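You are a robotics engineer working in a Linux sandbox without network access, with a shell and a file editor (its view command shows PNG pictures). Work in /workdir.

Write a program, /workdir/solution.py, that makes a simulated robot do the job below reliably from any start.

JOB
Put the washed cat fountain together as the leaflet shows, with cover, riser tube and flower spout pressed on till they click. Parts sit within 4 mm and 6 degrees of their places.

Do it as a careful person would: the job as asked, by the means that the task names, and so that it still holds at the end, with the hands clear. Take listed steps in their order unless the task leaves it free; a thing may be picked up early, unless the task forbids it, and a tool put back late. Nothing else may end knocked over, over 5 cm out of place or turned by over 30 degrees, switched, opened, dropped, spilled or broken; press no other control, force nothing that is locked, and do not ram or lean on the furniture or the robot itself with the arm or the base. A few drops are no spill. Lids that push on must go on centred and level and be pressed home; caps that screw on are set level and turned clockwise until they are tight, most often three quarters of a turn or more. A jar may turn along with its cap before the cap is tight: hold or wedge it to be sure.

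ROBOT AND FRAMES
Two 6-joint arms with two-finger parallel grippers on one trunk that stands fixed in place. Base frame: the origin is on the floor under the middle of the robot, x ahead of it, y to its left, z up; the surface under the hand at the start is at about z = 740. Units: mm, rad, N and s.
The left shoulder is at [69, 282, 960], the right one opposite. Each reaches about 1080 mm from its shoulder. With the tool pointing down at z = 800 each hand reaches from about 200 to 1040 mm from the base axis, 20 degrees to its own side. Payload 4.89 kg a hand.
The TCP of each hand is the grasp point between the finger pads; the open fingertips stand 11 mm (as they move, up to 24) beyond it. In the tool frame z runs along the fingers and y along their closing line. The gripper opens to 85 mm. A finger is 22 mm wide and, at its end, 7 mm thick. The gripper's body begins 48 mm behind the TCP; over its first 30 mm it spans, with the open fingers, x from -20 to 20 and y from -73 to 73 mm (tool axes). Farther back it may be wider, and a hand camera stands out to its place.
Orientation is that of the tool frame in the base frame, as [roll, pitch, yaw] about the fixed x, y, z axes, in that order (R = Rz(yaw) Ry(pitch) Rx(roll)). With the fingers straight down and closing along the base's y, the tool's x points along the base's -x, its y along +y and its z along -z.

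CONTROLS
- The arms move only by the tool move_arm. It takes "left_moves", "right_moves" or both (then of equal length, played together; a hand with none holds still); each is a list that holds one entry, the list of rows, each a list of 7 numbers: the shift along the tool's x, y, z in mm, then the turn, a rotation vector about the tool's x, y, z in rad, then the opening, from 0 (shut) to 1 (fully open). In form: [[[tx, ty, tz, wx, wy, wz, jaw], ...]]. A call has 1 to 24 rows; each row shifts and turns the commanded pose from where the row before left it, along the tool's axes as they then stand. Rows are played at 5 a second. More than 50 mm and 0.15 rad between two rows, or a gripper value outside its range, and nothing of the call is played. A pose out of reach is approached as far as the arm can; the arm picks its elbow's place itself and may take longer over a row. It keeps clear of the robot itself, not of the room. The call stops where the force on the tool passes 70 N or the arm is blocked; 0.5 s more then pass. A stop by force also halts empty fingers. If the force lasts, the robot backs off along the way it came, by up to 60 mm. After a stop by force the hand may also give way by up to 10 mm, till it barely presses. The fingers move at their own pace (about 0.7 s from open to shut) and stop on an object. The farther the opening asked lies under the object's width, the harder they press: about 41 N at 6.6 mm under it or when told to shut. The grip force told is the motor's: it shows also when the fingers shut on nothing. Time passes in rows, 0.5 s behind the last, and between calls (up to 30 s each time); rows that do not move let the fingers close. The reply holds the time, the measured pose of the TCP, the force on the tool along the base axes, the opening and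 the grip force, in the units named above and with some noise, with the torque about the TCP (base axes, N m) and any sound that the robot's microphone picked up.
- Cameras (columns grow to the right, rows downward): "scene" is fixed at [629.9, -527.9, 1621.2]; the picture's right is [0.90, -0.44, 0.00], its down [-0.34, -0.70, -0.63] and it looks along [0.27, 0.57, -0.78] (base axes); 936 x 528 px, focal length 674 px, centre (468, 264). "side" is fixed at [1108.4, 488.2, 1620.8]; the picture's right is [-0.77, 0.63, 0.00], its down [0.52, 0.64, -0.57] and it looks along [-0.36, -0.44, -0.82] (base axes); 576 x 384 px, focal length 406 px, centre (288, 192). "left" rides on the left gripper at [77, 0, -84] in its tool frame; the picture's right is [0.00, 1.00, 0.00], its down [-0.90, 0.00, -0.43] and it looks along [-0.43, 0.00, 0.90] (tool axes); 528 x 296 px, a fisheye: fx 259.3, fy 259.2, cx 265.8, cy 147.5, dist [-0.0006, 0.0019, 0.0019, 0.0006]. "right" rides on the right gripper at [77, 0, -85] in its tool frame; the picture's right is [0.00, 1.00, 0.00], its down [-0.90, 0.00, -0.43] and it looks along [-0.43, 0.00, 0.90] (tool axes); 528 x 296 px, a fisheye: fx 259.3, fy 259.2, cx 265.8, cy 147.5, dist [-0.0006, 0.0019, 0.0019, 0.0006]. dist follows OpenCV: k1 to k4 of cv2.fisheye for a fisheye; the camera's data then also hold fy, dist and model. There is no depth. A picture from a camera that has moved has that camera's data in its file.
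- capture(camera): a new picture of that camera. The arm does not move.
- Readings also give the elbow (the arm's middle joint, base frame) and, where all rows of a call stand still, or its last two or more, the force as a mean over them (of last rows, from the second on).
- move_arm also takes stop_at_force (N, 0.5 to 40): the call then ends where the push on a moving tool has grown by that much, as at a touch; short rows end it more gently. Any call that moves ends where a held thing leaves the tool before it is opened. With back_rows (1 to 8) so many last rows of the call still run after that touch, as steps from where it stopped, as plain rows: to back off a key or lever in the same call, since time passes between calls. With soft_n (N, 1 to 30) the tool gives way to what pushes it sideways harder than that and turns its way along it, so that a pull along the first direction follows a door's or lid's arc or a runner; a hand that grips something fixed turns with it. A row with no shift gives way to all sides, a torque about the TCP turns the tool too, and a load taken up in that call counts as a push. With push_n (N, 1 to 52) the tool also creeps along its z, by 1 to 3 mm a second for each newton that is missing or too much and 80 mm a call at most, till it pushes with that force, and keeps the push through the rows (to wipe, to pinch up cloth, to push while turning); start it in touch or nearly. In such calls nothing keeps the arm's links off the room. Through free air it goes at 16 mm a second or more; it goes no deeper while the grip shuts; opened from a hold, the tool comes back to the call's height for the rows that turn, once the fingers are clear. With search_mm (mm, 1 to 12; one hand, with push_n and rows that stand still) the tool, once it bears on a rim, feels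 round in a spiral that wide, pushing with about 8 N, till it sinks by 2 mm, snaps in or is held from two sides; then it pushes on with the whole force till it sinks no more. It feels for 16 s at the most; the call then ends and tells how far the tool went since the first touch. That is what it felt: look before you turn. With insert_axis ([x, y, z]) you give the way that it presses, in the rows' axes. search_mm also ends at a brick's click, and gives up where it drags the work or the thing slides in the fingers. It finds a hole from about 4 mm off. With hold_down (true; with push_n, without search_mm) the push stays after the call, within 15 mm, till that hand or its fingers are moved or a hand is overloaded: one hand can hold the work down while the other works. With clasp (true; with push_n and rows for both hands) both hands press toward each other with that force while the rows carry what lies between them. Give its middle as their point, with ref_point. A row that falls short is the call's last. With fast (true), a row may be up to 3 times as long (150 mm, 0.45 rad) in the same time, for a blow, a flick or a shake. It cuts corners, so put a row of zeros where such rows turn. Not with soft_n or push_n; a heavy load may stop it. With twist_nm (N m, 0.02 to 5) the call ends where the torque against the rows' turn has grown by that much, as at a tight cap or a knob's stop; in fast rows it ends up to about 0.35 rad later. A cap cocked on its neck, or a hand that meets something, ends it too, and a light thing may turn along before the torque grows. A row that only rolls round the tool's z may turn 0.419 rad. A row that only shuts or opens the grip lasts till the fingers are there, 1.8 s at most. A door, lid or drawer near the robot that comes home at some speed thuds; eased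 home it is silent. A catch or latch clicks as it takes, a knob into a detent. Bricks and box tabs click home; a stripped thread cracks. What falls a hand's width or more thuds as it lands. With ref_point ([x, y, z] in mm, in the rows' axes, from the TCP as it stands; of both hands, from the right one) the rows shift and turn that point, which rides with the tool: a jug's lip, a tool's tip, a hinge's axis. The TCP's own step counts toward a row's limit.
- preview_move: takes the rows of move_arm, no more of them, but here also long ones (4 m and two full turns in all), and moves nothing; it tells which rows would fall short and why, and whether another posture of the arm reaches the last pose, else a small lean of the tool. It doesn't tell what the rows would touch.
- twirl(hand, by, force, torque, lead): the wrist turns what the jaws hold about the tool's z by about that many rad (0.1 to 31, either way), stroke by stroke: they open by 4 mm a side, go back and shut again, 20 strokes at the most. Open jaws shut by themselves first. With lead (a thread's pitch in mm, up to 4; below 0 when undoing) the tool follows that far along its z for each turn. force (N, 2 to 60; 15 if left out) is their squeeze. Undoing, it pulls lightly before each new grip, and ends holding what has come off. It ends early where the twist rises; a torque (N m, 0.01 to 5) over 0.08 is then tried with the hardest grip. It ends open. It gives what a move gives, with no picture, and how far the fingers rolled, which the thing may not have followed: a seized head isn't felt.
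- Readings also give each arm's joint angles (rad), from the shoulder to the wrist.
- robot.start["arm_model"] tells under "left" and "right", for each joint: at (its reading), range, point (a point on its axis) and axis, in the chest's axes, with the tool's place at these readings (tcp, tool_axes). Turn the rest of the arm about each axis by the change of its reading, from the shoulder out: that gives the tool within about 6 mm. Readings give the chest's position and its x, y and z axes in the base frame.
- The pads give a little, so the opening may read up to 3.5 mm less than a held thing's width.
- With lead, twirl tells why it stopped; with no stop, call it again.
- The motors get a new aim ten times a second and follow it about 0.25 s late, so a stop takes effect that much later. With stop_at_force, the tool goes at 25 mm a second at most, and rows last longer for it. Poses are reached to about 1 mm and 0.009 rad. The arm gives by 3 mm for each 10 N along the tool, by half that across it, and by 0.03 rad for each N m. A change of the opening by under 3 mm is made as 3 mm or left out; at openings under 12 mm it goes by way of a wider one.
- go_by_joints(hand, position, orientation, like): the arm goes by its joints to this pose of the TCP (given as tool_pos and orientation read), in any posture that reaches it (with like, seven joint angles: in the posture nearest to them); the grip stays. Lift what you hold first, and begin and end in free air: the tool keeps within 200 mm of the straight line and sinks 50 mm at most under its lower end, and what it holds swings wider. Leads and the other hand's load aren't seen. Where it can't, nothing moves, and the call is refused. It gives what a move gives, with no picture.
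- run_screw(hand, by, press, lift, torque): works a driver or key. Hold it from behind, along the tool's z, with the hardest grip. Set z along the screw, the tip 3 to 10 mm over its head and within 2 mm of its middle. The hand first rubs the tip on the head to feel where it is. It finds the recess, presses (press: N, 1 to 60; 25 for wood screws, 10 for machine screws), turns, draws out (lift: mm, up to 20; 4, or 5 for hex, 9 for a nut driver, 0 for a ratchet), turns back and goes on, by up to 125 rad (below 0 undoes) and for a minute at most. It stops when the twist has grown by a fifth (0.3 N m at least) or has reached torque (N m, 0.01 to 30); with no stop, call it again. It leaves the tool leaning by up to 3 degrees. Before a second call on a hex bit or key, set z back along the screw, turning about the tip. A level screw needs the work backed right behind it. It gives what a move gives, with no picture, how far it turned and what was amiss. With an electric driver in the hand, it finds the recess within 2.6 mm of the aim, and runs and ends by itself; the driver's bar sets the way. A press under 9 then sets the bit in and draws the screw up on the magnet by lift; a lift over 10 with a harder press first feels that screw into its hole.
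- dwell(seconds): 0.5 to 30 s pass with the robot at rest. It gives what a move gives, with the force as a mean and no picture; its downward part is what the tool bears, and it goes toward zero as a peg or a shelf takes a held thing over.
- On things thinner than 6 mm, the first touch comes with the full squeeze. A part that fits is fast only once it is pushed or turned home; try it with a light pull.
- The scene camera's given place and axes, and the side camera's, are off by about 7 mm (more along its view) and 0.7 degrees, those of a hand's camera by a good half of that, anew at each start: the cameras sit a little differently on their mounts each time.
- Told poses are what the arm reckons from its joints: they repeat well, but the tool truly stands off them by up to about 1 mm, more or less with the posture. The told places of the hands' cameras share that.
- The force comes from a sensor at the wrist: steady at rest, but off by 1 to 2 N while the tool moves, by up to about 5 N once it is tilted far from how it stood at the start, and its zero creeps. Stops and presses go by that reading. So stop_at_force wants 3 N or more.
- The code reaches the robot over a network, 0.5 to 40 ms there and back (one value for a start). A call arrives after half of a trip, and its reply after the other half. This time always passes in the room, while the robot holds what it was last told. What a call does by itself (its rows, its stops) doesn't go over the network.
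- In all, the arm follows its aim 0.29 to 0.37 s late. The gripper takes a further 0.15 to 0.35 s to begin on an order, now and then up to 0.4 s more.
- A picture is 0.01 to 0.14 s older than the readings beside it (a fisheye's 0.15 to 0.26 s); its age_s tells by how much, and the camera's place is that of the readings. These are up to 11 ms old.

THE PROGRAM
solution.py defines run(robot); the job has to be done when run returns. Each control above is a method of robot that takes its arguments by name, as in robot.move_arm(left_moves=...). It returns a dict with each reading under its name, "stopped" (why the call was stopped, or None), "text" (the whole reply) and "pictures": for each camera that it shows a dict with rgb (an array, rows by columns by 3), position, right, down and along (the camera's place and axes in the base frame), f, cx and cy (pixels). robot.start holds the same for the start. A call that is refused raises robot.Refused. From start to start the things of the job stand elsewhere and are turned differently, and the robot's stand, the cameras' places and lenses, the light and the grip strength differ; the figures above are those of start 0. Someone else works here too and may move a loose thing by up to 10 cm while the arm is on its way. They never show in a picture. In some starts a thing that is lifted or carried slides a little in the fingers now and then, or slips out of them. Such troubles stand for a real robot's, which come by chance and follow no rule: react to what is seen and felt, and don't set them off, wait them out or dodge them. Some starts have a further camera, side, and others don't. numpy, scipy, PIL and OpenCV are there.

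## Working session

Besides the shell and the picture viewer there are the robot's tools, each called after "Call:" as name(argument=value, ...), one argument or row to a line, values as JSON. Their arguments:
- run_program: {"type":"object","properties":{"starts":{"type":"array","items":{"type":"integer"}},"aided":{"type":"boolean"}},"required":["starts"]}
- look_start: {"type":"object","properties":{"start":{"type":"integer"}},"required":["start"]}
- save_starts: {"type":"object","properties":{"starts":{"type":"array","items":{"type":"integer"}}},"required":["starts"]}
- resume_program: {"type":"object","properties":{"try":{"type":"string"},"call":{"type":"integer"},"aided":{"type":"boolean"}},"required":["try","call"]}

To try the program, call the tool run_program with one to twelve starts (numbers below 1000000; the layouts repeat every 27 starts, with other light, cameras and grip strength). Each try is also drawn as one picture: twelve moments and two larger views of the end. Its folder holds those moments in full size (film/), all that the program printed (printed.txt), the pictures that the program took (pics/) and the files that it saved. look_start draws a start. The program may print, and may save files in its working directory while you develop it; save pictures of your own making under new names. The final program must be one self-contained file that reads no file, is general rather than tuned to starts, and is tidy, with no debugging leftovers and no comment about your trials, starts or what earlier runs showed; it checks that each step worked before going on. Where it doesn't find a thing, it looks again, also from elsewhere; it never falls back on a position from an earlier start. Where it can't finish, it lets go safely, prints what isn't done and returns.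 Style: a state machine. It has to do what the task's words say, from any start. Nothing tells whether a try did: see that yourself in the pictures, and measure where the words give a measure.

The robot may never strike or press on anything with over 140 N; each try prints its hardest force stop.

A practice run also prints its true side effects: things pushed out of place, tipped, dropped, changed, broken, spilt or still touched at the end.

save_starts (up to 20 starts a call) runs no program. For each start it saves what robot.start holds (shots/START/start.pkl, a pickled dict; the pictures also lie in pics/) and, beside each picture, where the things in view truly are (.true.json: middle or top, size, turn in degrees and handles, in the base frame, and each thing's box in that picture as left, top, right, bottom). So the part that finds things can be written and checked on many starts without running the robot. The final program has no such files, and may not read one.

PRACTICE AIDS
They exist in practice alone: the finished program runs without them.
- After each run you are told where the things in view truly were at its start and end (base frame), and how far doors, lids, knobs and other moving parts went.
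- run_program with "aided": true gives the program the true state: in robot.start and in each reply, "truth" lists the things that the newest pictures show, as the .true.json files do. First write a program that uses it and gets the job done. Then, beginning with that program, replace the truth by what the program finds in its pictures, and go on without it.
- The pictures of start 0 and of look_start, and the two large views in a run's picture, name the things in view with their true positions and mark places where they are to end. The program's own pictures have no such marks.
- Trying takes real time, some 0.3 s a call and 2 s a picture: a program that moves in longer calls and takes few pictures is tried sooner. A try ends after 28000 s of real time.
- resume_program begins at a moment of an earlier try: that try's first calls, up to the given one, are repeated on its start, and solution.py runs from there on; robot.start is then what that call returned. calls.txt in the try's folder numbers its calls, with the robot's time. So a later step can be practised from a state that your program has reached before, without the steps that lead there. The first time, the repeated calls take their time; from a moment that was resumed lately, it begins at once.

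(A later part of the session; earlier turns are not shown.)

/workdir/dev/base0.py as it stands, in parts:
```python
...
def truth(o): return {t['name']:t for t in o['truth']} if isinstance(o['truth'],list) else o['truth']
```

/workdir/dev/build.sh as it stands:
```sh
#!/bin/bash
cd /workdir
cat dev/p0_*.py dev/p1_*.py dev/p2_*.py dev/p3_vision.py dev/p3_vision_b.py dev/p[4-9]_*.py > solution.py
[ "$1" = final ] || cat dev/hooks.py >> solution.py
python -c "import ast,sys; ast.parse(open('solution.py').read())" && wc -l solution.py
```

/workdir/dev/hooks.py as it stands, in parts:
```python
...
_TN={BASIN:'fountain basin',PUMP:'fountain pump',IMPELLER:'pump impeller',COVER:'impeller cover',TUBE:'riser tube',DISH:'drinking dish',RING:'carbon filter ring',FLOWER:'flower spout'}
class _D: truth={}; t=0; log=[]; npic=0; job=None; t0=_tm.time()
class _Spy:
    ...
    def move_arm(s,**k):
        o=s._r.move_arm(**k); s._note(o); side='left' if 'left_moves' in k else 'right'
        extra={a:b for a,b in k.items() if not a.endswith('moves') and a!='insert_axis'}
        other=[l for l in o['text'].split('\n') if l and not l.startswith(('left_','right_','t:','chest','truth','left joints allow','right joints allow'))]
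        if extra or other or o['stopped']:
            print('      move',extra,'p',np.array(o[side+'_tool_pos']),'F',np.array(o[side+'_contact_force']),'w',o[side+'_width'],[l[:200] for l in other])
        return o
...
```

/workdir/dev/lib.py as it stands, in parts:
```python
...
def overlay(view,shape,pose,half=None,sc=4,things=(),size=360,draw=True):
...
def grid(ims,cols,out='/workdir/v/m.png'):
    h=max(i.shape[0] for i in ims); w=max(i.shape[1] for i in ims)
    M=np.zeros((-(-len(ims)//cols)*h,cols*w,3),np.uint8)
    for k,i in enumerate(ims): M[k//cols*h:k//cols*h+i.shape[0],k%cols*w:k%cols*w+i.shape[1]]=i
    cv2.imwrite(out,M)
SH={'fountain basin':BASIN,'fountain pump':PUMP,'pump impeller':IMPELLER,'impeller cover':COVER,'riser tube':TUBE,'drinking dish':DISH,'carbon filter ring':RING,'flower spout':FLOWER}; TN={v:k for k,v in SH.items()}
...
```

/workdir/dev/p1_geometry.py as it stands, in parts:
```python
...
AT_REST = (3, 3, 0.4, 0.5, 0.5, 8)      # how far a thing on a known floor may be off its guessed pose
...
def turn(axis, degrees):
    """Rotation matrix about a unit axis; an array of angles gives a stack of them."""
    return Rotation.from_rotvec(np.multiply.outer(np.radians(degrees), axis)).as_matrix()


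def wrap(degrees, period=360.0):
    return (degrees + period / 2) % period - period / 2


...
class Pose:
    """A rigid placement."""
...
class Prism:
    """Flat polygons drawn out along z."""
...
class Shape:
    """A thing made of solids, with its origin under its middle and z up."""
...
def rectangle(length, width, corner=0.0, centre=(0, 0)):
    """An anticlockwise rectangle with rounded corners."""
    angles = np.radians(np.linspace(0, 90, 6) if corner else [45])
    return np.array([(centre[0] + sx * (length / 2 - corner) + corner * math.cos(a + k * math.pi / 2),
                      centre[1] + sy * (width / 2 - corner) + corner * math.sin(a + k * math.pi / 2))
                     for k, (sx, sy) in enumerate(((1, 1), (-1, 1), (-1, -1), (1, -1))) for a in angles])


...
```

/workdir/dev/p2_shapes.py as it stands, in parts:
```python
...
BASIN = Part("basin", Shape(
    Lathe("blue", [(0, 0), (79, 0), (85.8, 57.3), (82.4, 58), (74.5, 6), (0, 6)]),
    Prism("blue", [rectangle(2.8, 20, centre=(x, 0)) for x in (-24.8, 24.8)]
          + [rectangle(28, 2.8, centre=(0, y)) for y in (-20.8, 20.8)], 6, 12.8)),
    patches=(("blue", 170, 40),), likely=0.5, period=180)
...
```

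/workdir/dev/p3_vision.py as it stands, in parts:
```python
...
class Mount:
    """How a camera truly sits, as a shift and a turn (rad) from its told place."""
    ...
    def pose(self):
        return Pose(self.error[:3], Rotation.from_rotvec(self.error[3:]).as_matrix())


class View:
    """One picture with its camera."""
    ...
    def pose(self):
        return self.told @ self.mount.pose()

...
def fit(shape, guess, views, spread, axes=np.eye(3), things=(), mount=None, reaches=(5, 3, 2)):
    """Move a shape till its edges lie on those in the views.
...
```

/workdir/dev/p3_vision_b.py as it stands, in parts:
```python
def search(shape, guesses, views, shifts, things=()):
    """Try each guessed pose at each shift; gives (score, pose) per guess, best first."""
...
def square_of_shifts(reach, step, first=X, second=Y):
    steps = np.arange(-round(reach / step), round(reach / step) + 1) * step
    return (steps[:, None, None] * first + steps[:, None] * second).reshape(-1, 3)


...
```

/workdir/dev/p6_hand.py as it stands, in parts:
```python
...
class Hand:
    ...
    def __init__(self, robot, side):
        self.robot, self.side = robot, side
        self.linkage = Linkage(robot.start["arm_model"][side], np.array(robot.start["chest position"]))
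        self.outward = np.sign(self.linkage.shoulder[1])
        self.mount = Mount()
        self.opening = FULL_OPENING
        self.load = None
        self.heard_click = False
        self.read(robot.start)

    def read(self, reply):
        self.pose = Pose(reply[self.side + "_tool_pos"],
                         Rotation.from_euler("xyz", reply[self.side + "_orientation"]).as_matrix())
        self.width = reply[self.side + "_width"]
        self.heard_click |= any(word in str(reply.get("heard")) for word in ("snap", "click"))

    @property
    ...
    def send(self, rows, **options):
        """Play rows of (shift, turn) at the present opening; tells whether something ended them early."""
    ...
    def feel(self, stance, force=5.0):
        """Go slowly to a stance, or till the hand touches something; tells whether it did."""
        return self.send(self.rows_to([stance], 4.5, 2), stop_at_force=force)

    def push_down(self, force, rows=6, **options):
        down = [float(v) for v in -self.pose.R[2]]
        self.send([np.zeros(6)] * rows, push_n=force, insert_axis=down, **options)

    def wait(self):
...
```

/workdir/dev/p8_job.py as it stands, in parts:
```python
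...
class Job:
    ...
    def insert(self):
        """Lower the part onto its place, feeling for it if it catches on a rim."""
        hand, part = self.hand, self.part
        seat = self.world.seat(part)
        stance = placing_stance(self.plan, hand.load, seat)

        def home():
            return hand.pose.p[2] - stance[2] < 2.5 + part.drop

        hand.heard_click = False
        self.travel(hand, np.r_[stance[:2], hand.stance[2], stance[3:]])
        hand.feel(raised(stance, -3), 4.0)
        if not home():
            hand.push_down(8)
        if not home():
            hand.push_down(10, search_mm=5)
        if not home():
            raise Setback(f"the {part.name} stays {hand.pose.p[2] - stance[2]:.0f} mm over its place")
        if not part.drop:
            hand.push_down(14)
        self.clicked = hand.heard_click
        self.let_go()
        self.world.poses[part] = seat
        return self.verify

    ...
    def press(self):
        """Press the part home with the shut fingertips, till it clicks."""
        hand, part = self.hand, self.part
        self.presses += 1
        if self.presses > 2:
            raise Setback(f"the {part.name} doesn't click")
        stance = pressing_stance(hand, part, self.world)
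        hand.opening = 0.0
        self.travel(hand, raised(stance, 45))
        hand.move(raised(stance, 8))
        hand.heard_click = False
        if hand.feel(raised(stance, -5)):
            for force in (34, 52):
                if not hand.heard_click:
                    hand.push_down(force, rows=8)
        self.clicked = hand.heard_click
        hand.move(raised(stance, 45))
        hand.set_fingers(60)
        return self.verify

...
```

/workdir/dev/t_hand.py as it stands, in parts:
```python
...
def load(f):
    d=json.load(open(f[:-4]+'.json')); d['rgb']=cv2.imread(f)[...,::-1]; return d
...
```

```bash
cd /workdir && grep -n -i "push_n\|snap" runs/007_start1/printed.txt | cut -c1-400 | head -30; grep -n "def move\|def go\|cmd" dev/base0.py | head -20
```

```text
28:  push 35 foot z 778.2 [ 1.4        -1.2        -0.78451491] [-4.1  1.9 35.6] 75.7 {'stopped': None, 'heard': 'snap'}
36:  push 25 foot z 796.8 [ 1.1       -0.7        1.8298266] [-2.2  1.  25.2] 102.3 {'stopped': None, 'heard': 'snap'}
17:    def go(s,p=None,R=None,jaw=None,step=45,astep=0.14,hold=0,**kw):
```

```bash
cd /workdir && cat dev/base0.py; cut -c1-220 runs/007_start1/printed.txt | sed -n 15,60p
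```

```text
import numpy as np, math, time, pickle
from scipy.spatial.transform import Rotation as Rot
def Rz(a): return Rot.from_euler('z',a).as_matrix()
def Ry(a): return Rot.from_euler('y',a).as_matrix()
def Rx(a): return Rot.from_euler('x',a).as_matrix()
DOWN=np.diag([-1.,1,-1])
def att(yaw=0,pitch=0):
    "pitch>0: fingers point away from the camera side"
    return Rz(math.radians(yaw))@Ry(-math.radians(pitch))@DOWN
class A:
    def __init__(s,robot,side):
        s.r=robot; s.side=side; s.upd(robot.start); s.jaw=1.0
    def upd(s,o):
        s.o=o
        s.p=np.array(o[s.side+'_tool_pos']); s.R=Rot.from_euler('xyz',o[s.side+'_orientation']).as_matrix()
        s.f=np.array(o[s.side+'_contact_force']); s.w=o[s.side+'_width']
    def go(s,p=None,R=None,jaw=None,step=45,astep=0.14,hold=0,**kw):
        p=s.p if p is None else np.array(p,float); R=s.R if R is None else R
        if jaw is not None: s.jaw=jaw
        rv=Rot.from_matrix(s.R.T@R).as_rotvec()
        n=max(1,math.ceil(np.linalg.norm(p-s.p)/step),math.ceil(np.linalg.norm(rv)/astep))
        rows=[];Rc=s.R.copy()
        for i in range(n):
            rows.append([*map(float,Rc.T@(p-s.p)/n),*map(float,rv/n),s.jaw]); Rc=Rc@Rot.from_rotvec(rv/n).as_matrix()
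        rows+=[[0,0,0,0,0,0,s.jaw]]*hold
        for i in range(0,len(rows),24):
            o=s.r.move_arm(**{s.side+'_moves':[rows[i:i+24]]},**kw); s.upd(o)
            if o['stopped']: print('STOPPED',o['stopped']); break
        return o
    def st(s,tag=''):
        print(tag,s.side,'t',s.o['t'],'p',s.p,'f',s.f,'w',s.w,'gf',s.o[s.side+'_finger_force'],'tq',s.o[s.side+'_wrist_torque'],'stopped',s.o['stopped'],[l for l in s.o['text'].split('\n') if not l.startswith(('left_','right_','t:','chest'))])
def truth(o): return {t['name']:t for t in o['truth']} if isinstance(o['truth'],list) else o['truth']
  push 8 foot z 756.6 [-0.6        -0.3         3.56375461] [-0.7  0.8  5.5] 29.0 {'stopped': None}
   {'name': 'fountain pump', 'centre': [728.0, -70.0, 770.0], 'size': [44.0, 36.0, 29.0], 'yaw': 81.0, 'tilt': 0, 'foot_top_z': [756.0, 785.0]} [728.0, -70.0, 779.0]
pump impeller grip [790.3 280.4 795.3] 17.2 [0.6 0.  0.2]
STOPPED stopped in row 15 (left hand): the force on the tool changed by as much as was asked; the commanded pose now lies on the row's line, as far along as the tool got
pump impeller touch foot z 764.5 [-0.7        -0.8         4.47688543] [0.5 0.3 0.8] {'stopped': "stopped in row 15 (left hand): the force on the tool changed by as much as was asked; the commanded pose now lies on the r
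  push 6 foot z 764.4 [-0.5        -1.          4.37688543] [-0.7  1.4  5.9] 50.7 {'stopped': None}
   {'name': 'pump impeller', 'centre': [727.0, -71.0, 779.0], 'size': [21.0, 21.0, 30.0], 'yaw': -45.0, 'tilt': 0, 'foot_top_z': [764.0, 793.0]} [728.0, -70.0, 779.0]
impeller cover grip [910.  101.3 777.4] 31.9 [0.1 0.5 0.4]
STOPPED stopped in row 15 (left hand): the force on the tool changed by as much as was asked; the commanded pose now lies on the row's line, as far along as the tool got
impeller cover touch foot z 783.5 [0.2        0.2        4.51548509] [-0.6 -0.1  1.6] {'stopped': "stopped in row 15 (left hand): the force on the tool changed by as much as was asked; the commanded pose now lies on the 
  push 8 foot z 783.3 [ 0.7        -0.2         4.31548509] [ 0.3 -0.1  7.3] 69.1 {'stopped': None}
  push 15 foot z 783.1 [ 0.7        -0.6         4.11548509] [-0.8  0.6 14.6] 71.3 {'stopped': None}
  push 25 foot z 782.7 [ 1.3        -1.1         3.71548509] [-1.5  0.4 24.8] 73.5 {'stopped': None}
  push 35 foot z 778.2 [ 1.4        -1.2        -0.78451491] [-4.1  1.9 35.6] 75.7 {'stopped': None, 'heard': 'snap'}
  push 45 foot z 777.4 [ 1.2        -0.7        -1.58451491] [-7.   4.6 44.7] 77.9 {'stopped': None}
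   {'name': 'impeller cover', 'centre': [728.0, -70.0, 795.0], 'size': [32.0, 31.0, 25.0], 'yaw': 101.0, 'tilt': 0, 'foot_top_z': [782.0, 807.0]} [728.0, -71.0, 779.0]
riser tube grip [831.8 245.9 806. ] 16.1 [ 0.4  0.5 -0.7]
STOPPED stopped in row 16 (left hand): the force on the tool changed by as much as was asked; the commanded pose now lies on the row's line, as far along as the tool got
riser tube touch foot z 798.4 [0.5       0.1       3.4298266] [0.3 0.3 1.5] {'stopped': "stopped in row 16 (left hand): the force on the tool changed by as much as was asked; the commanded pose now lies on the row's line
  push 8 foot z 798.4 [ 1.        -0.3        3.4298266] [0.1 0.2 7.7] 98.0 {'stopped': None}
  push 15 foot z 798.2 [0.9       0.        3.2298266] [-0.3 -0.2 15.6] 100.2 {'stopped': None}
  push 25 foot z 796.8 [ 1.1       -0.7        1.8298266] [-2.2  1.  25.2] 102.3 {'stopped': None, 'heard': 'snap'}
  push 35 foot z 793.7 [ 1.8       -1.2       -1.2701734] [-0.8 -0.2 32. ] 104.5 {'stopped': None}
  push 45 foot z 780.5 [  2.4        -1.3       -14.4701734] [-2.6  0.6 41.5] 106.7 {'stopped': None}
   {'name': 'riser tube', 'centre': [728.0, -71.0, 827.0], 'size': [16.0, 16.0, 59.0], 'yaw': -83.0, 'tilt': 0, 'foot_top_z': [797.0, 856.0]} [728.0, -71.0, 779.0]
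drinking dish grip [ 913.7 -278.   791.4] 29.9 [-0.6 -0.7  0.2]
STOPPED stopped in row 17 (right hand): the force on the tool changed by as much as was asked; the commanded pose now lies on the row's line, as far along as the tool got
drinking dish touch foot z 800.4 [ 0.4        -0.2         0.35976096] [-0.5 -1.7  0.3] {'stopped': "stopped in row 17 (right hand): the force on the tool changed by as much as was asked; the commanded pose now lies on t
  push 8 foot z 799.3 [ 0.5         0.         -0.74023904] [ 0.4 -1.1  7.6] 130.7 {'stopped': None}
   {'name': 'drinking dish', 'centre': [728.0, -70.0, 817.0], 'size': [172.0, 172.0, 35.0], 'yaw': -89.0, 'tilt': 0, 'foot_top_z': [800.0, 835.0]} [728.0, -71.0, 779.0]
carbon filter ring grip [ 974.7 -112.4  771.8] 58.1 [-2.4 -0.5  2.7]
STOPPED stopped in row 17 (right hand): the force on the tool changed by as much as was asked; the commanded pose now lies on the row's line, as far along as the tool got
carbon filter ring touch foot z 804.1 [ 0.66047283  0.60761566 -3.93582981] [-1.4 -0.3  0.9] {'stopped': "stopped in row 17 (right hand): the force on the tool changed by as much as was asked; the commanded pose now lies
  push 8 foot z 804.1 [ 0.56047283  0.10761566 -3.93582981] [-2.2  0.   8.1] 150.7 {'stopped': None}
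   {'name': 'carbon filter ring', 'centre': [728.0, -70.0, 811.0], 'size': [58.0, 58.0, 16.0], 'yaw': -45.0, 'tilt': 0, 'foot_top_z': [803.0, 819.0]} [728.0, -71.0, 779.0]
flower spout grip [917.6 331.1 778.2] 0.0 [1.  0.4 0.4]
STOPPED stopped in row 15 (left hand): the force on the tool changed by as much as was asked; the commanded pose now lies on the row's line, as far along as the tool got
flower spout touch foot z 851.8 [ 0.7        -0.3         4.84534649] [0.9 0.4 1.3] {'stopped': "stopped in row 15 (left hand): the force on the tool changed by as much as was asked; the commanded pose now lies on the ro
  push 8 foot z 851.7 [ 0.5        -0.4         4.74534649] [0.9 0.8 7.6] 172.7 {'stopped': None}
  push 15 foot z 851.6 [ 0.9        -1.2         4.64534649] [ 0.3  0.4 14.5] 174.9 {'stopped': None}
  push 25 foot z 851.5 [ 1.8        -1.4         4.54534649] [-0.4 -0.6 24.9] 177.1 {'stopped': None}
  push 35 foot z 851.3 [ 2.         -1.7         4.34534649] [-0.7 -0.2 34.8] 179.3 {'stopped': None}
  push 45 foot z 851.1 [ 2.4        -2.          4.14534649] [-0.7 -1.2 45.3] 181.5 {'stopped': None}
   {'name': 'flower spout', 'centre': [843.0, 285.0, 763.0], 'size': [52.0, 52.0, 26.0], 'yaw': -105.0, 'tilt': 0, 'foot_top_z': [750.0, 776.0]} [728.0, -70.0, 779.0]
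```

```bash
cd /workdir && python - <<'EOF'
import re
p='dev/hooks.py'; s=open(p).read()
s=s.replace("class _D: truth={}","_LOG=open('log.txt','w'); _print=print\ndef _say(*a,**k): _print(*a,file=_LOG,flush=True)\ndef print(*a,**k): _print(*a); _say('!!',*a)\nclass _D: truth={}")
head,tail=s.split("class _D:")
tail=tail.replace("print(","_say(")
tail=tail.replace("if extra or other or o['stopped']:","if True:")
tail=tail.replace("[l[:200] for l in other]","[l[:60] if 'as much as was asked' in l else l[:250] for l in other]")
tail=tail.replace("'      move',extra,","'      move t=%.1f'%o['t'],len(k[side+'_moves'][0]),extra,")
open(p,'w').write(head+"class _D:"+tail)

p='dev/p6_hand.py'; s=open(p).read()
s=s.replace('''        self.width = reply[self.side + "_width"]
''','''        self.width = reply[self.side + "_width"]
        self.upward_force = reply[self.side + "_contact_force"][2]
''')
s=s.replace('''        """Go slowly to a stance, or till the hand touches something; tells whether it did."""
''','''        """Go slowly to a stance, or till the hand touches something; tells whether it did."""
        self.idle_force = self.upward_force
''')
s=s.replace('''        down = [float(v) for v in -self.pose.R[2]]
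        self.send([np.zeros(6)] * rows, push_n=force, insert_axis=down, **options)
''','''        """Press with a force over what the wrist read before it last felt its way."""
        self.send([np.zeros(6)] * rows, push_n=float(np.clip(force + self.idle_force, 1, 52)),
                  insert_axis=[float(v) for v in -self.pose.R[2]], **options)

    def ease_off(self):
        self.push_down(1.5, rows=5)
''')
s=s.replace("        self.read(robot.start)\n","        self.read(robot.start)\n        self.idle_force = self.upward_force\n")
open(p,'w').write(s)

p='dev/p8_job.py'; s=open(p).read()
s=s.replace('''            hand.push_down(14)
''','''            hand.push_down(14)
            hand.ease_off()
''')
s=s.replace('''                    hand.push_down(force, rows=8)
''','''                    hand.push_down(force, rows=8)
            hand.ease_off()
''')
open(p,'w').write(s)
EOF
dev/build.sh
```

```text
1643 solution.py
```

Call:
run_program(
  starts=[3,1,4,6],
  aided=true,
)

```text
start 3: the program ran to its end; ended at 218 s after 84 calls; force stops 0; side effects: none; picture: runs/014_start3/film.png
truly, at the start (base frame, mm): fountain basin middle [788.0, -5.0, 779.0], turned -166.0 degrees; fountain pump middle [681.0, 186.0, 764.0], turned -103.0 degrees; pump impeller middle [685.0, 310.0, 765.0], turned 48.0 degrees; drinking dish middle [773.0, -232.0, 767.0], turned 162.0 degrees; carbon filter ring middle [884.0, 174.0, 758.0], turned -142.0 degrees; impeller cover middle [927.0, 48.0, 762.0], turned 121.0 degrees; riser tube middle [789.0, 192.0, 758.0], turned 32.0 degrees; flower spout middle [831.0, 330.0, 763.0], turned -150.0 degrees; tea towel middle [344.0, 757.0, 882.0], its own corners [[171.0, 861.0, 880.0], [173.0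, 857.0, 882.0], [180.0, 859.0, 883.0], [185.0, 859.0, 886.0]], 27% lying open
truly, at the end (base frame, mm): fountain basin middle [788.0, -5.0, 779.0], turned -166.0 degrees; fountain pump middle [788.0, -5.0, 770.0], turned -165.0 degrees; pump impeller middle [685.0, 310.0, 765.0], turned 48.0 degrees; drinking dish middle [773.0, -232.0, 767.0], turned 162.0 degrees; carbon filter ring middle [884.0, 174.0, 758.0], turned -142.0 degrees; impeller cover middle [927.0, 48.0, 762.0], turned 121.0 degrees; riser tube middle [790.0, 191.0, 758.0], turned -59.0 degrees; flower spout middle [831.0, 330.0, 763.0], turned -150.0 degrees; tea towel middle [344.0, 757.0, 882.0], its own corners [[171.0, 861.0, 880.0], [173.0, 857.0, 882.0], [180.0, 859.0, 883.0], [185.0, 859.0, 886.0]], 27% lying open
verify: the pump doesn't sit in its place
the pump was not found
Not fitted: pump, impeller, cover, riser tube, dish, filter ring, flower spout

start 1: the program ran to its end; ended at 202 s after 81 calls; force stops 0; side effects: none; picture: runs/014_start1/film.png
truly, at the start (base frame, mm): fountain basin middle [728.0, -70.0, 779.0], turned -99.0 degrees; fountain pump middle [749.0, 158.0, 764.0], turned -80.0 degrees; pump impeller middle [790.0, 281.0, 765.0], turned -45.0 degrees; drinking dish middle [914.0, -278.0, 767.0], turned -92.0 degrees; carbon filter ring middle [979.0, -112.0, 758.0], turned -44.0 degrees; impeller cover middle [910.0, 102.0, 762.0], turned 103.0 degrees; riser tube middle [831.0, 246.0, 779.0], turned -88.0 degrees; flower spout middle [917.0, 331.0, 763.0], turned -105.0 degrees
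truly, at the end (base frame, mm): fountain basin middle [728.0, -70.0, 779.0], turned -99.0 degrees; fountain pump middle [728.0, -71.0, 770.0], turned -99.0 degrees; pump impeller middle [790.0, 281.0, 765.0], turned -45.0 degrees; drinking dish middle [914.0, -278.0, 767.0], turned -92.0 degrees; carbon filter ring middle [979.0, -112.0, 758.0], turned -44.0 degrees; impeller cover middle [910.0, 102.0, 762.0], turned 103.0 degrees; riser tube middle [831.0, 246.0, 779.0], turned -88.0 degrees; flower spout middle [917.0, 331.0, 763.0], turned -105.0 degrees; tea towel middle [386.0, 765.0, 882.0], its own corners [[216.0, 874.0, 880.0], [218.0, 870.0, 882.0], [225.0, 871.0, 883.0], [229.0, 871.0, 886.0]], 27% lying open
verify: the pump doesn't sit in its place
the pump was not found
Not fitted: pump, impeller, cover, riser tube, dish, filter ring, flower spout

start 4: the program ran to its end; ended at 203 s after 83 calls; force stops 0; side effects: none; picture: runs/014_start4/film.png
truly, at the start (base frame, mm): fountain basin middle [715.0, -143.0, 779.0], turned -14.0 degrees; fountain pump middle [786.0, 43.0, 764.0], turned 105.0 degrees; pump impeller middle [823.0, 170.0, 765.0], turned 19.0 degrees; drinking dish middle [848.0, -388.0, 767.0], turned 178.0 degrees; carbon filter ring middle [911.0, -127.0, 758.0], turned -25.0 degrees; impeller cover middle [936.0, 23.0, 762.0], turned 108.0 degrees; riser tube middle [879.0, 118.0, 758.0], turned -75.0 degrees; flower spout middle [987.0, 148.0, 763.0], turned -128.0 degrees; drying board middle [832.0, -109.0, 749.0], turned -96.0 degrees
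truly, at the end (base frame, mm): fountain basin middle [715.0, -143.0, 779.0], turned -14.0 degrees; fountain pump middle [715.0, -143.0, 770.0], turned 164.0 degrees; pump impeller middle [823.0, 170.0, 765.0], turned 19.0 degrees; drinking dish middle [848.0, -388.0, 767.0], turned 178.0 degrees; carbon filter ring middle [911.0, -127.0, 758.0], turned -25.0 degrees; impeller cover middle [936.0, 23.0, 762.0], turned 108.0 degrees; riser tube middle [878.0, 117.0, 758.0], turned -161.0 degrees; flower spout middle [987.0, 148.0, 763.0], turned -128.0 degrees; ironing board middle [370.0, 726.0, 439.0], turned -6.0 degrees
verify: the pump doesn't sit in its place
the pump was not found
Not fitted: pump, impeller, cover, riser tube, dish, filter ring, flower spout

start 6: the program ran to its end; ended at 261 s after 113 calls; force stops 0; side effects: none; picture: runs/014_start6/film.png
truly, at the start (base frame, mm): fountain basin middle [746.0, 29.0, 779.0], turned -15.0 degrees; fountain pump middle [732.0, 217.0, 764.0], turned 132.0 degrees; pump impeller middle [649.0, 247.0, 748.0], turned 131.0 degrees; drinking dish middle [897.0, -229.0, 767.0], turned 18.0 degrees; carbon filter ring middle [913.0, 177.0, 758.0], turned 97.0 degrees; impeller cover middle [971.0, -12.0, 762.0], turned 14.0 degrees; riser tube middle [831.0, 295.0, 758.0], turned -60.0 degrees; flower spout middle [895.0, 339.0, 763.0], turned 126.0 degrees
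truly, at the end (base frame, mm): fountain basin middle [746.0, 29.0, 779.0], turned -15.0 degrees; fountain pump middle [746.0, 29.0, 770.0], turned 165.0 degrees; pump impeller middle [746.0, 29.0, 779.0], turned 86.0 degrees; drinking dish middle [897.0, -229.0, 767.0], turned 18.0 degrees; carbon filter ring middle [913.0, 177.0, 758.0], turned 97.0 degrees; impeller cover middle [971.0, -12.0, 762.0], turned 14.0 degrees; riser tube middle [830.0, 295.0, 758.0], turned -137.0 degrees; flower spout middle [895.0, 339.0, 763.0], turned 126.0 degrees
grasp: the pump left the fingers
verify: the impeller doesn't sit in its place
the impeller was not found
Not fitted: impeller, cover, riser tube, dish, filter ring, flower spout
```

```bash
cd /workdir; ls runs/014_start3; for s in 3 1; do echo == $s; sed -n '/^INSERT/,/^FIND/p' runs/014_start$s/log.txt | cut -c1-200 | head -16; done; echo; sed -n '/^GRASP/,/^RECOVER/p' runs/014_start6/log.txt | cut -c1-300 | head -14;  sed -n '/^INSERT .impeller/,/^FIND/p' runs/014_start6/log.txt | cut -c1-200 | head -16; tail -qn1 runs/014_*/log.txt
```

```text
calls.txt
dbg.pkl
film
film.png
log.txt
pics
printed.txt
solution.py
== 3
INSERT [pump] t=133 real 174 right [788.1  -5.6 854.7  13.5  -0. ]
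      move t=135.8 3 {} p [788.   -5.4 854.3] F [ 0.1  0.3 -1. ] w 36.0 []
      move t=140.1 16 {'stop_at_force': 4.0} p [788.1  -5.5 787.8] F [0.2 0.2 1. ] w 36.0 ['stopped in row 16 (right hand): the force on the tool change']
      move t=141.9 6 {'push_n': 13.0} p [788.2  -5.5 787.7] F [-2.3 -0.9 12. ] w 36.0 []
      move t=143.6 5 {'push_n': 1.0} p [788.1  -5.6 788. ] F [ 0.4  0.3 -0.1] w 36.0 []
      move t=145.0 2 {} p [788.1  -5.6 788. ] F [0.5 0.3 0.4] w 44.8 []
      move t=146.4 4 {} p [788.4  -5.7 844.3] F [ 0.3  0.1 -0.5] w 44.8 []
VERIFY [pump] t=146 real 198 right [788.4  -5.7 844.3  15.3   0.6]
    examine [19] basin 0.97 seen 0.74 at [789.5  -5.6 749.4] tilt 0.1 yaw 34 ERR [ 1.4 -0.6 -0.6] tilt 0 dyaw 20
    examine [19] pump 0.69 seen 0.96 at [788.9  -5.6 755.2] tilt 0.2 yaw 15 ERR [ 0.9 -0.6 -0.3] tilt 0 dyaw 0
!! verify: the pump doesn't sit in its place
RECOVER [pump] t=146 real 201 right [788.4  -5.7 844.3  15.3   0.6]
      move t=149.5 4 {} p [788.7  -5.  920.2] F [ 0.1  0.  -0.1] w 44.8 []
      move t=151.2 2 {} p [788.8  -5.  920.1] F [ 0.2  0.3 -0.2] w 84.8 []
FIND [pump] t=151 real 204 right [788.8  -5.  920.1  15.3   0.6]
== 1
INSERT [pump] t=97 real 125 left [727.7 -69.7 854.6 -98.7   0. ]
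      move t=99.3 3 {} p [727.8 -68.9 854. ] F [ 0.6  0.6 -0.9] w 36.1 []
      move t=103.1 16 {'stop_at_force': 4.0} p [728.3 -68.2 794.6] F [0.6 0.5 0.3] w 36.1 ['stopped in row 16 (left hand): the force on the tool changed']
      move t=104.9 6 {'push_n': 7.1} p [728.3 -68.4 794.5] F [-1.3  1.4  7.4] w 36.1 []
      move t=109.6 6 {'push_n': 9.1, 'search_mm': 5} p [728.1 -69.5 787. ] F [0.2 0.2 1.1] w 36.1 ['the left tool went since the first touch: [-0.3, -1.2, -7.7]', 'stopped in row 6 (left hand): it san
      move t=111.3 6 {'push_n': 13.1} p [728.1 -69.6 786.9] F [-2.9  2.  12.4] w 36.1 []
      move t=113.0 5 {'push_n': 1.0} p [728.1 -69.4 787.1] F [0.3 0.7 1.1] w 36.1 []
      move t=114.3 2 {} p [728.1 -69.4 787.1] F [0.4 0.5 0.3] w 44.9 []
      move t=115.8 4 {} p [728.2 -69.2 843.8] F [ 0.1 -0.2 -0.1] w 44.9 []
VERIFY [pump] t=116 real 161 left [728.2 -69.2 843.8 -99.3   1.4]
    examine [18] basin 0.96 seen 0.73 at [727.6 -70.6 748.5] tilt 0.1 yaw 67 ERR [-0.3 -0.5 -1.5] tilt 0 dyaw -14
    examine [18] pump 0.78 seen 0.96 at [727.8 -70.5 754.4] tilt 0.3 yaw 81 ERR [-0.2  0.6 -1.1] tilt 0 dyaw -0
!! verify: the pump doesn't sit in its place
RECOVER [pump] t=116 real 163 left [728.2 -69.2 843.8 -99.3   1.4]
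      move t=118.7 4 {} p [728.  -70.  920.5] F [ 0.3  0.1 -0.1] w 44.9 []
      move t=120.3 2 {} p [728.1 -70.  920.5] F [ 0.3  0.2 -0.2] w 84.7 []

GRASP [pump] t=101 real 133 left [732.4 217.2 804.  -47.6   0.1]
      move t=103.5 3 {} p [731.8 216.5 803.1] F [0.1 0.4 0.8] w 49.3 []
      move t=105.1 5 {'stop_at_force': 5.0} p [731.8 216.4 783. ] F [-0.1  0.   0.4] w 49.3 []
      move t=107.3 2 {} p [731.8 216.3 782. ] F [0.1 0.4 0.4] w 35.8 []
      move t=108.9 5 {} p [731.7 216.5 862.5] F [ 0.   0.4 -0.2] w 25.0 ['stopped in row 5 (left hand): the held thing left the tool; the commanded pose is now the measured one']
!! grasp: the pump left the fingers
RECOVER [pump] t=109 real 142 left [731.7 216.5 862.5 -47.1   0.3]
GRASP [pump] t=121 real 159 left [746.9 213.6 805.  -56.5   0.5]
      move t=124.5 3 {} p [745.9 214.1 804.8] F [ 0.5 -0.3  0.1] w 48.6 []
      move t=126.3 6 {'stop_at_force': 5.0} p [746.9 213.8 781.9] F [0.3 0.  0.3] w 48.6 []
      move t=128.4 2 {} p [747.  213.9 782. ] F [0.6 0.1 0.5] w 35.8 []
      move t=130.0 5 {} p [747.1 214.3 862.3] F [ 0.7  0.2 -0.6] w 35.8 []
    width 35.8
CARRY [pump] t=130 real 169 left [747.1 214.3 862.3 -55.6   1.1]
INSERT [impeller] t=182 real 248 right [753.2  13.2 863.3 -61.3 -52.6]
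      move t=185.6 3 {} p [755.1  14.5 863.5] F [ 0.6 -1.6  3.4] w 16.6 []
      move t=188.5 15 {'stop_at_force': 4.0} p [755.5  14.2 821.2] F [ 0.7 -1.4  3.3] w 16.6 ['stopped in row 12 (right hand): the force on the tool change']
      move t=190.4 6 {'push_n': 11.4} p [755.4  14.3 812.7] F [ 1.6 -1.6  4.2] w 16.6 []
      move t=191.6 2 {} p [755.4  14.3 812.7] F [ 1.3 -1.4  4. ] w 25.9 []
      move t=193.0 4 {} p [756.   13.9 863.4] F [ 0.9 -1.6  3.2] w 25.9 []
VERIFY [impeller] t=193 real 261 right [756.   13.9 863.4 -61.1 -52. ]
    examine [26] basin 0.90 seen 0.49 at [746.8  29.7 750.4] tilt 0.2 yaw 46 ERR [0.9 0.5 0.4] tilt 0 dyaw 61
    examine [26] impeller 0.37 seen 0.90 at [746.8  29.2 763.7] tilt 0.0 yaw -4 ERR [ 0.8  0.2 -0.5] tilt 0 dyaw -0
!! verify: the impeller doesn't sit in its place
RECOVER [impeller] t=193 real 263 right [756.   13.9 863.4 -61.1 -52. ]
      move t=195.4 4 {} p [756.   14.  919.8] F [ 0.7 -1.6  3.4] w 25.9 []
      move t=197.5 2 {} p [756.   14.  919.8] F [ 0.6 -1.8  3.7] w 85.1 []
FIND [impeller] t=198 real 267 right [756.   14.  919.8 -61.1 -51.8]
END t=202 real 276 pics 28
END t=218 real 286 pics 29
END t=203 real 263 pics 28
END t=261 real 342 pics 36
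```

```bash
cd /workdir
cat >> dev/lib.py <<'EOF'
def load_run(folder):
    d=pickle.load(open(f'/workdir/runs/{folder}/dbg.pkl','rb')); M={s:Mount() for s in d['mounts']}
    for s in M: M[s].error=d['mounts'][s]
    vs=[]
    for n,v in enumerate(d['views']):
        p,R=v['told']
        pic=dict(rgb=v['rgb'],position=p,right=R[:,0],down=R[:,1],along=R[:,2],f=v['focal'][0],fy=v['focal'][1],cx=v['centre'][0]+.5,cy=v['centre'][1]+.5,dist=v['fisheye'],model='fisheye')
        ld=v['load'] and (PN[v['load'][0]].shape,Pose(*v['load'][1:]))
        w=View(pic,M[v['side']],v['blockers'],ld); w.n=n; w.truth=v['truth']; w.state=v['state']; w.tool=Pose(*v['tool']); w.width=v['width']; w.loadname=v['load'] and v['load'][0]; vs.append(w)
    return vs,d
PN={p.name:p for p in SH.values()}
EOF
cat > dev/t_seat.py <<'EOF'
exec(open('/workdir/dev/lib.py').read())
BOWL=Shape(BASIN.shape.solids[0])
RIBS=Shape(Prism("lit", [rectangle(2.8, 20, centre=(x, 0)) for x in (-24.8, 24.8)]+ [rectangle(28, 2.8, centre=(0, y)) for y in (-20.8, 20.8)], 6, 12.8))
ims=[]
for r in ['014_start3','014_start1','014_start4','014_start6']:
    vs,d=load_run(r)
    t=vs[10].truth['fountain basin']; p=Pose((*t['centre'][:2],749.6))
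    for name,sel in (('cal',[v for v in vs if v.state=='calibrate']),('carry',[v for v in vs if v.state=='carry'][:2]),('one',[v for v in vs if v.state=='calibrate'][:1])):
        t0=time.time()
        res=search(RIBS,[Pose(p.p,turn(Z,y)) for y in range(0,180,4)],sel,square_of_shifts(1.5,0.75),[(BOWL,p)])
        m=fit(RIBS,res[0][1],sel,AT_REST,things=[(BOWL,p)],reaches=(3,2))
        other=[(round(s,2),round(wrap(q.yaw-t['yaw'],180))) for s,q in res if abs(wrap(q.yaw-res[0][1].yaw,180))>12][0]
        print(r,name,'%.2f'%res[0][0],other,'fit %.2f seen %.2f'%(m.score,m.seen),m.pose.p-p.p,'%.1f'%wrap(m.pose.yaw-t['yaw'],180),'%.1fs'%(time.time()-t0))
        if name!='one': ims.append(overlay(sel[0],RIBS,m.pose,size=280,things=[(BOWL,p)]))
grid(ims,4)
EOF
python dev/t_seat.py
```

```text
014_start3 cal 0.45 (np.float64(0.31), -14) fit 0.51 seen 1.00 [ 0.39 -0.2  -0.28] 0.2 2.7s
014_start3 carry 0.55 (np.float64(0.35), -14) fit 0.57 seen 0.82 [ 1.14 -1.01 -0.2 ] -0.1 1.0s
014_start3 one 0.55 (np.float64(0.38), 86) fit 0.58 seen 1.00 [ 0.01 -0.47  0.01] 0.0 0.3s
014_start1 cal 0.49 (np.float64(0.31), 15) fit 0.55 seen 1.00 [-0.91 -0.13 -0.89] -0.2 2.8s
014_start1 carry 0.52 (np.float64(0.3), 15) fit 0.53 seen 0.81 [-0.95 -0.23 -0.28] -0.0 1.0s
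014_start1 one 0.45 (np.float64(0.31), -17) fit 0.55 seen 1.00 [-1.66  0.28 -0.05] -0.2 0.3s
014_start4 cal 0.44 (np.float64(0.3), 14) fit 0.48 seen 1.00 [ 0.61  0.24 -0.31] -0.1 2.8s
014_start4 carry 0.53 (np.float64(0.36), -14) fit 0.55 seen 0.86 [ 0.86 -0.45 -0.31] 0.4 1.0s
014_start4 one 0.53 (np.float64(0.35), -82) fit 0.60 seen 1.00 [-0.11 -0.11 -0.01] -0.1 0.3s
014_start6 cal 0.42 (np.float64(0.3), -77) fit 0.44 seen 1.00 [-0.69  0.35  0.68] 0.3 2.8s
014_start6 carry 0.50 (np.float64(0.35), -89) fit 0.45 seen 0.79 [-0.53 -0.77  0.18] 0.5 1.1s
014_start6 one 0.46 (np.float64(0.3), -89) fit 0.48 seen 1.00 [-0.23  0.91  0.01] 0.2 0.3s
```

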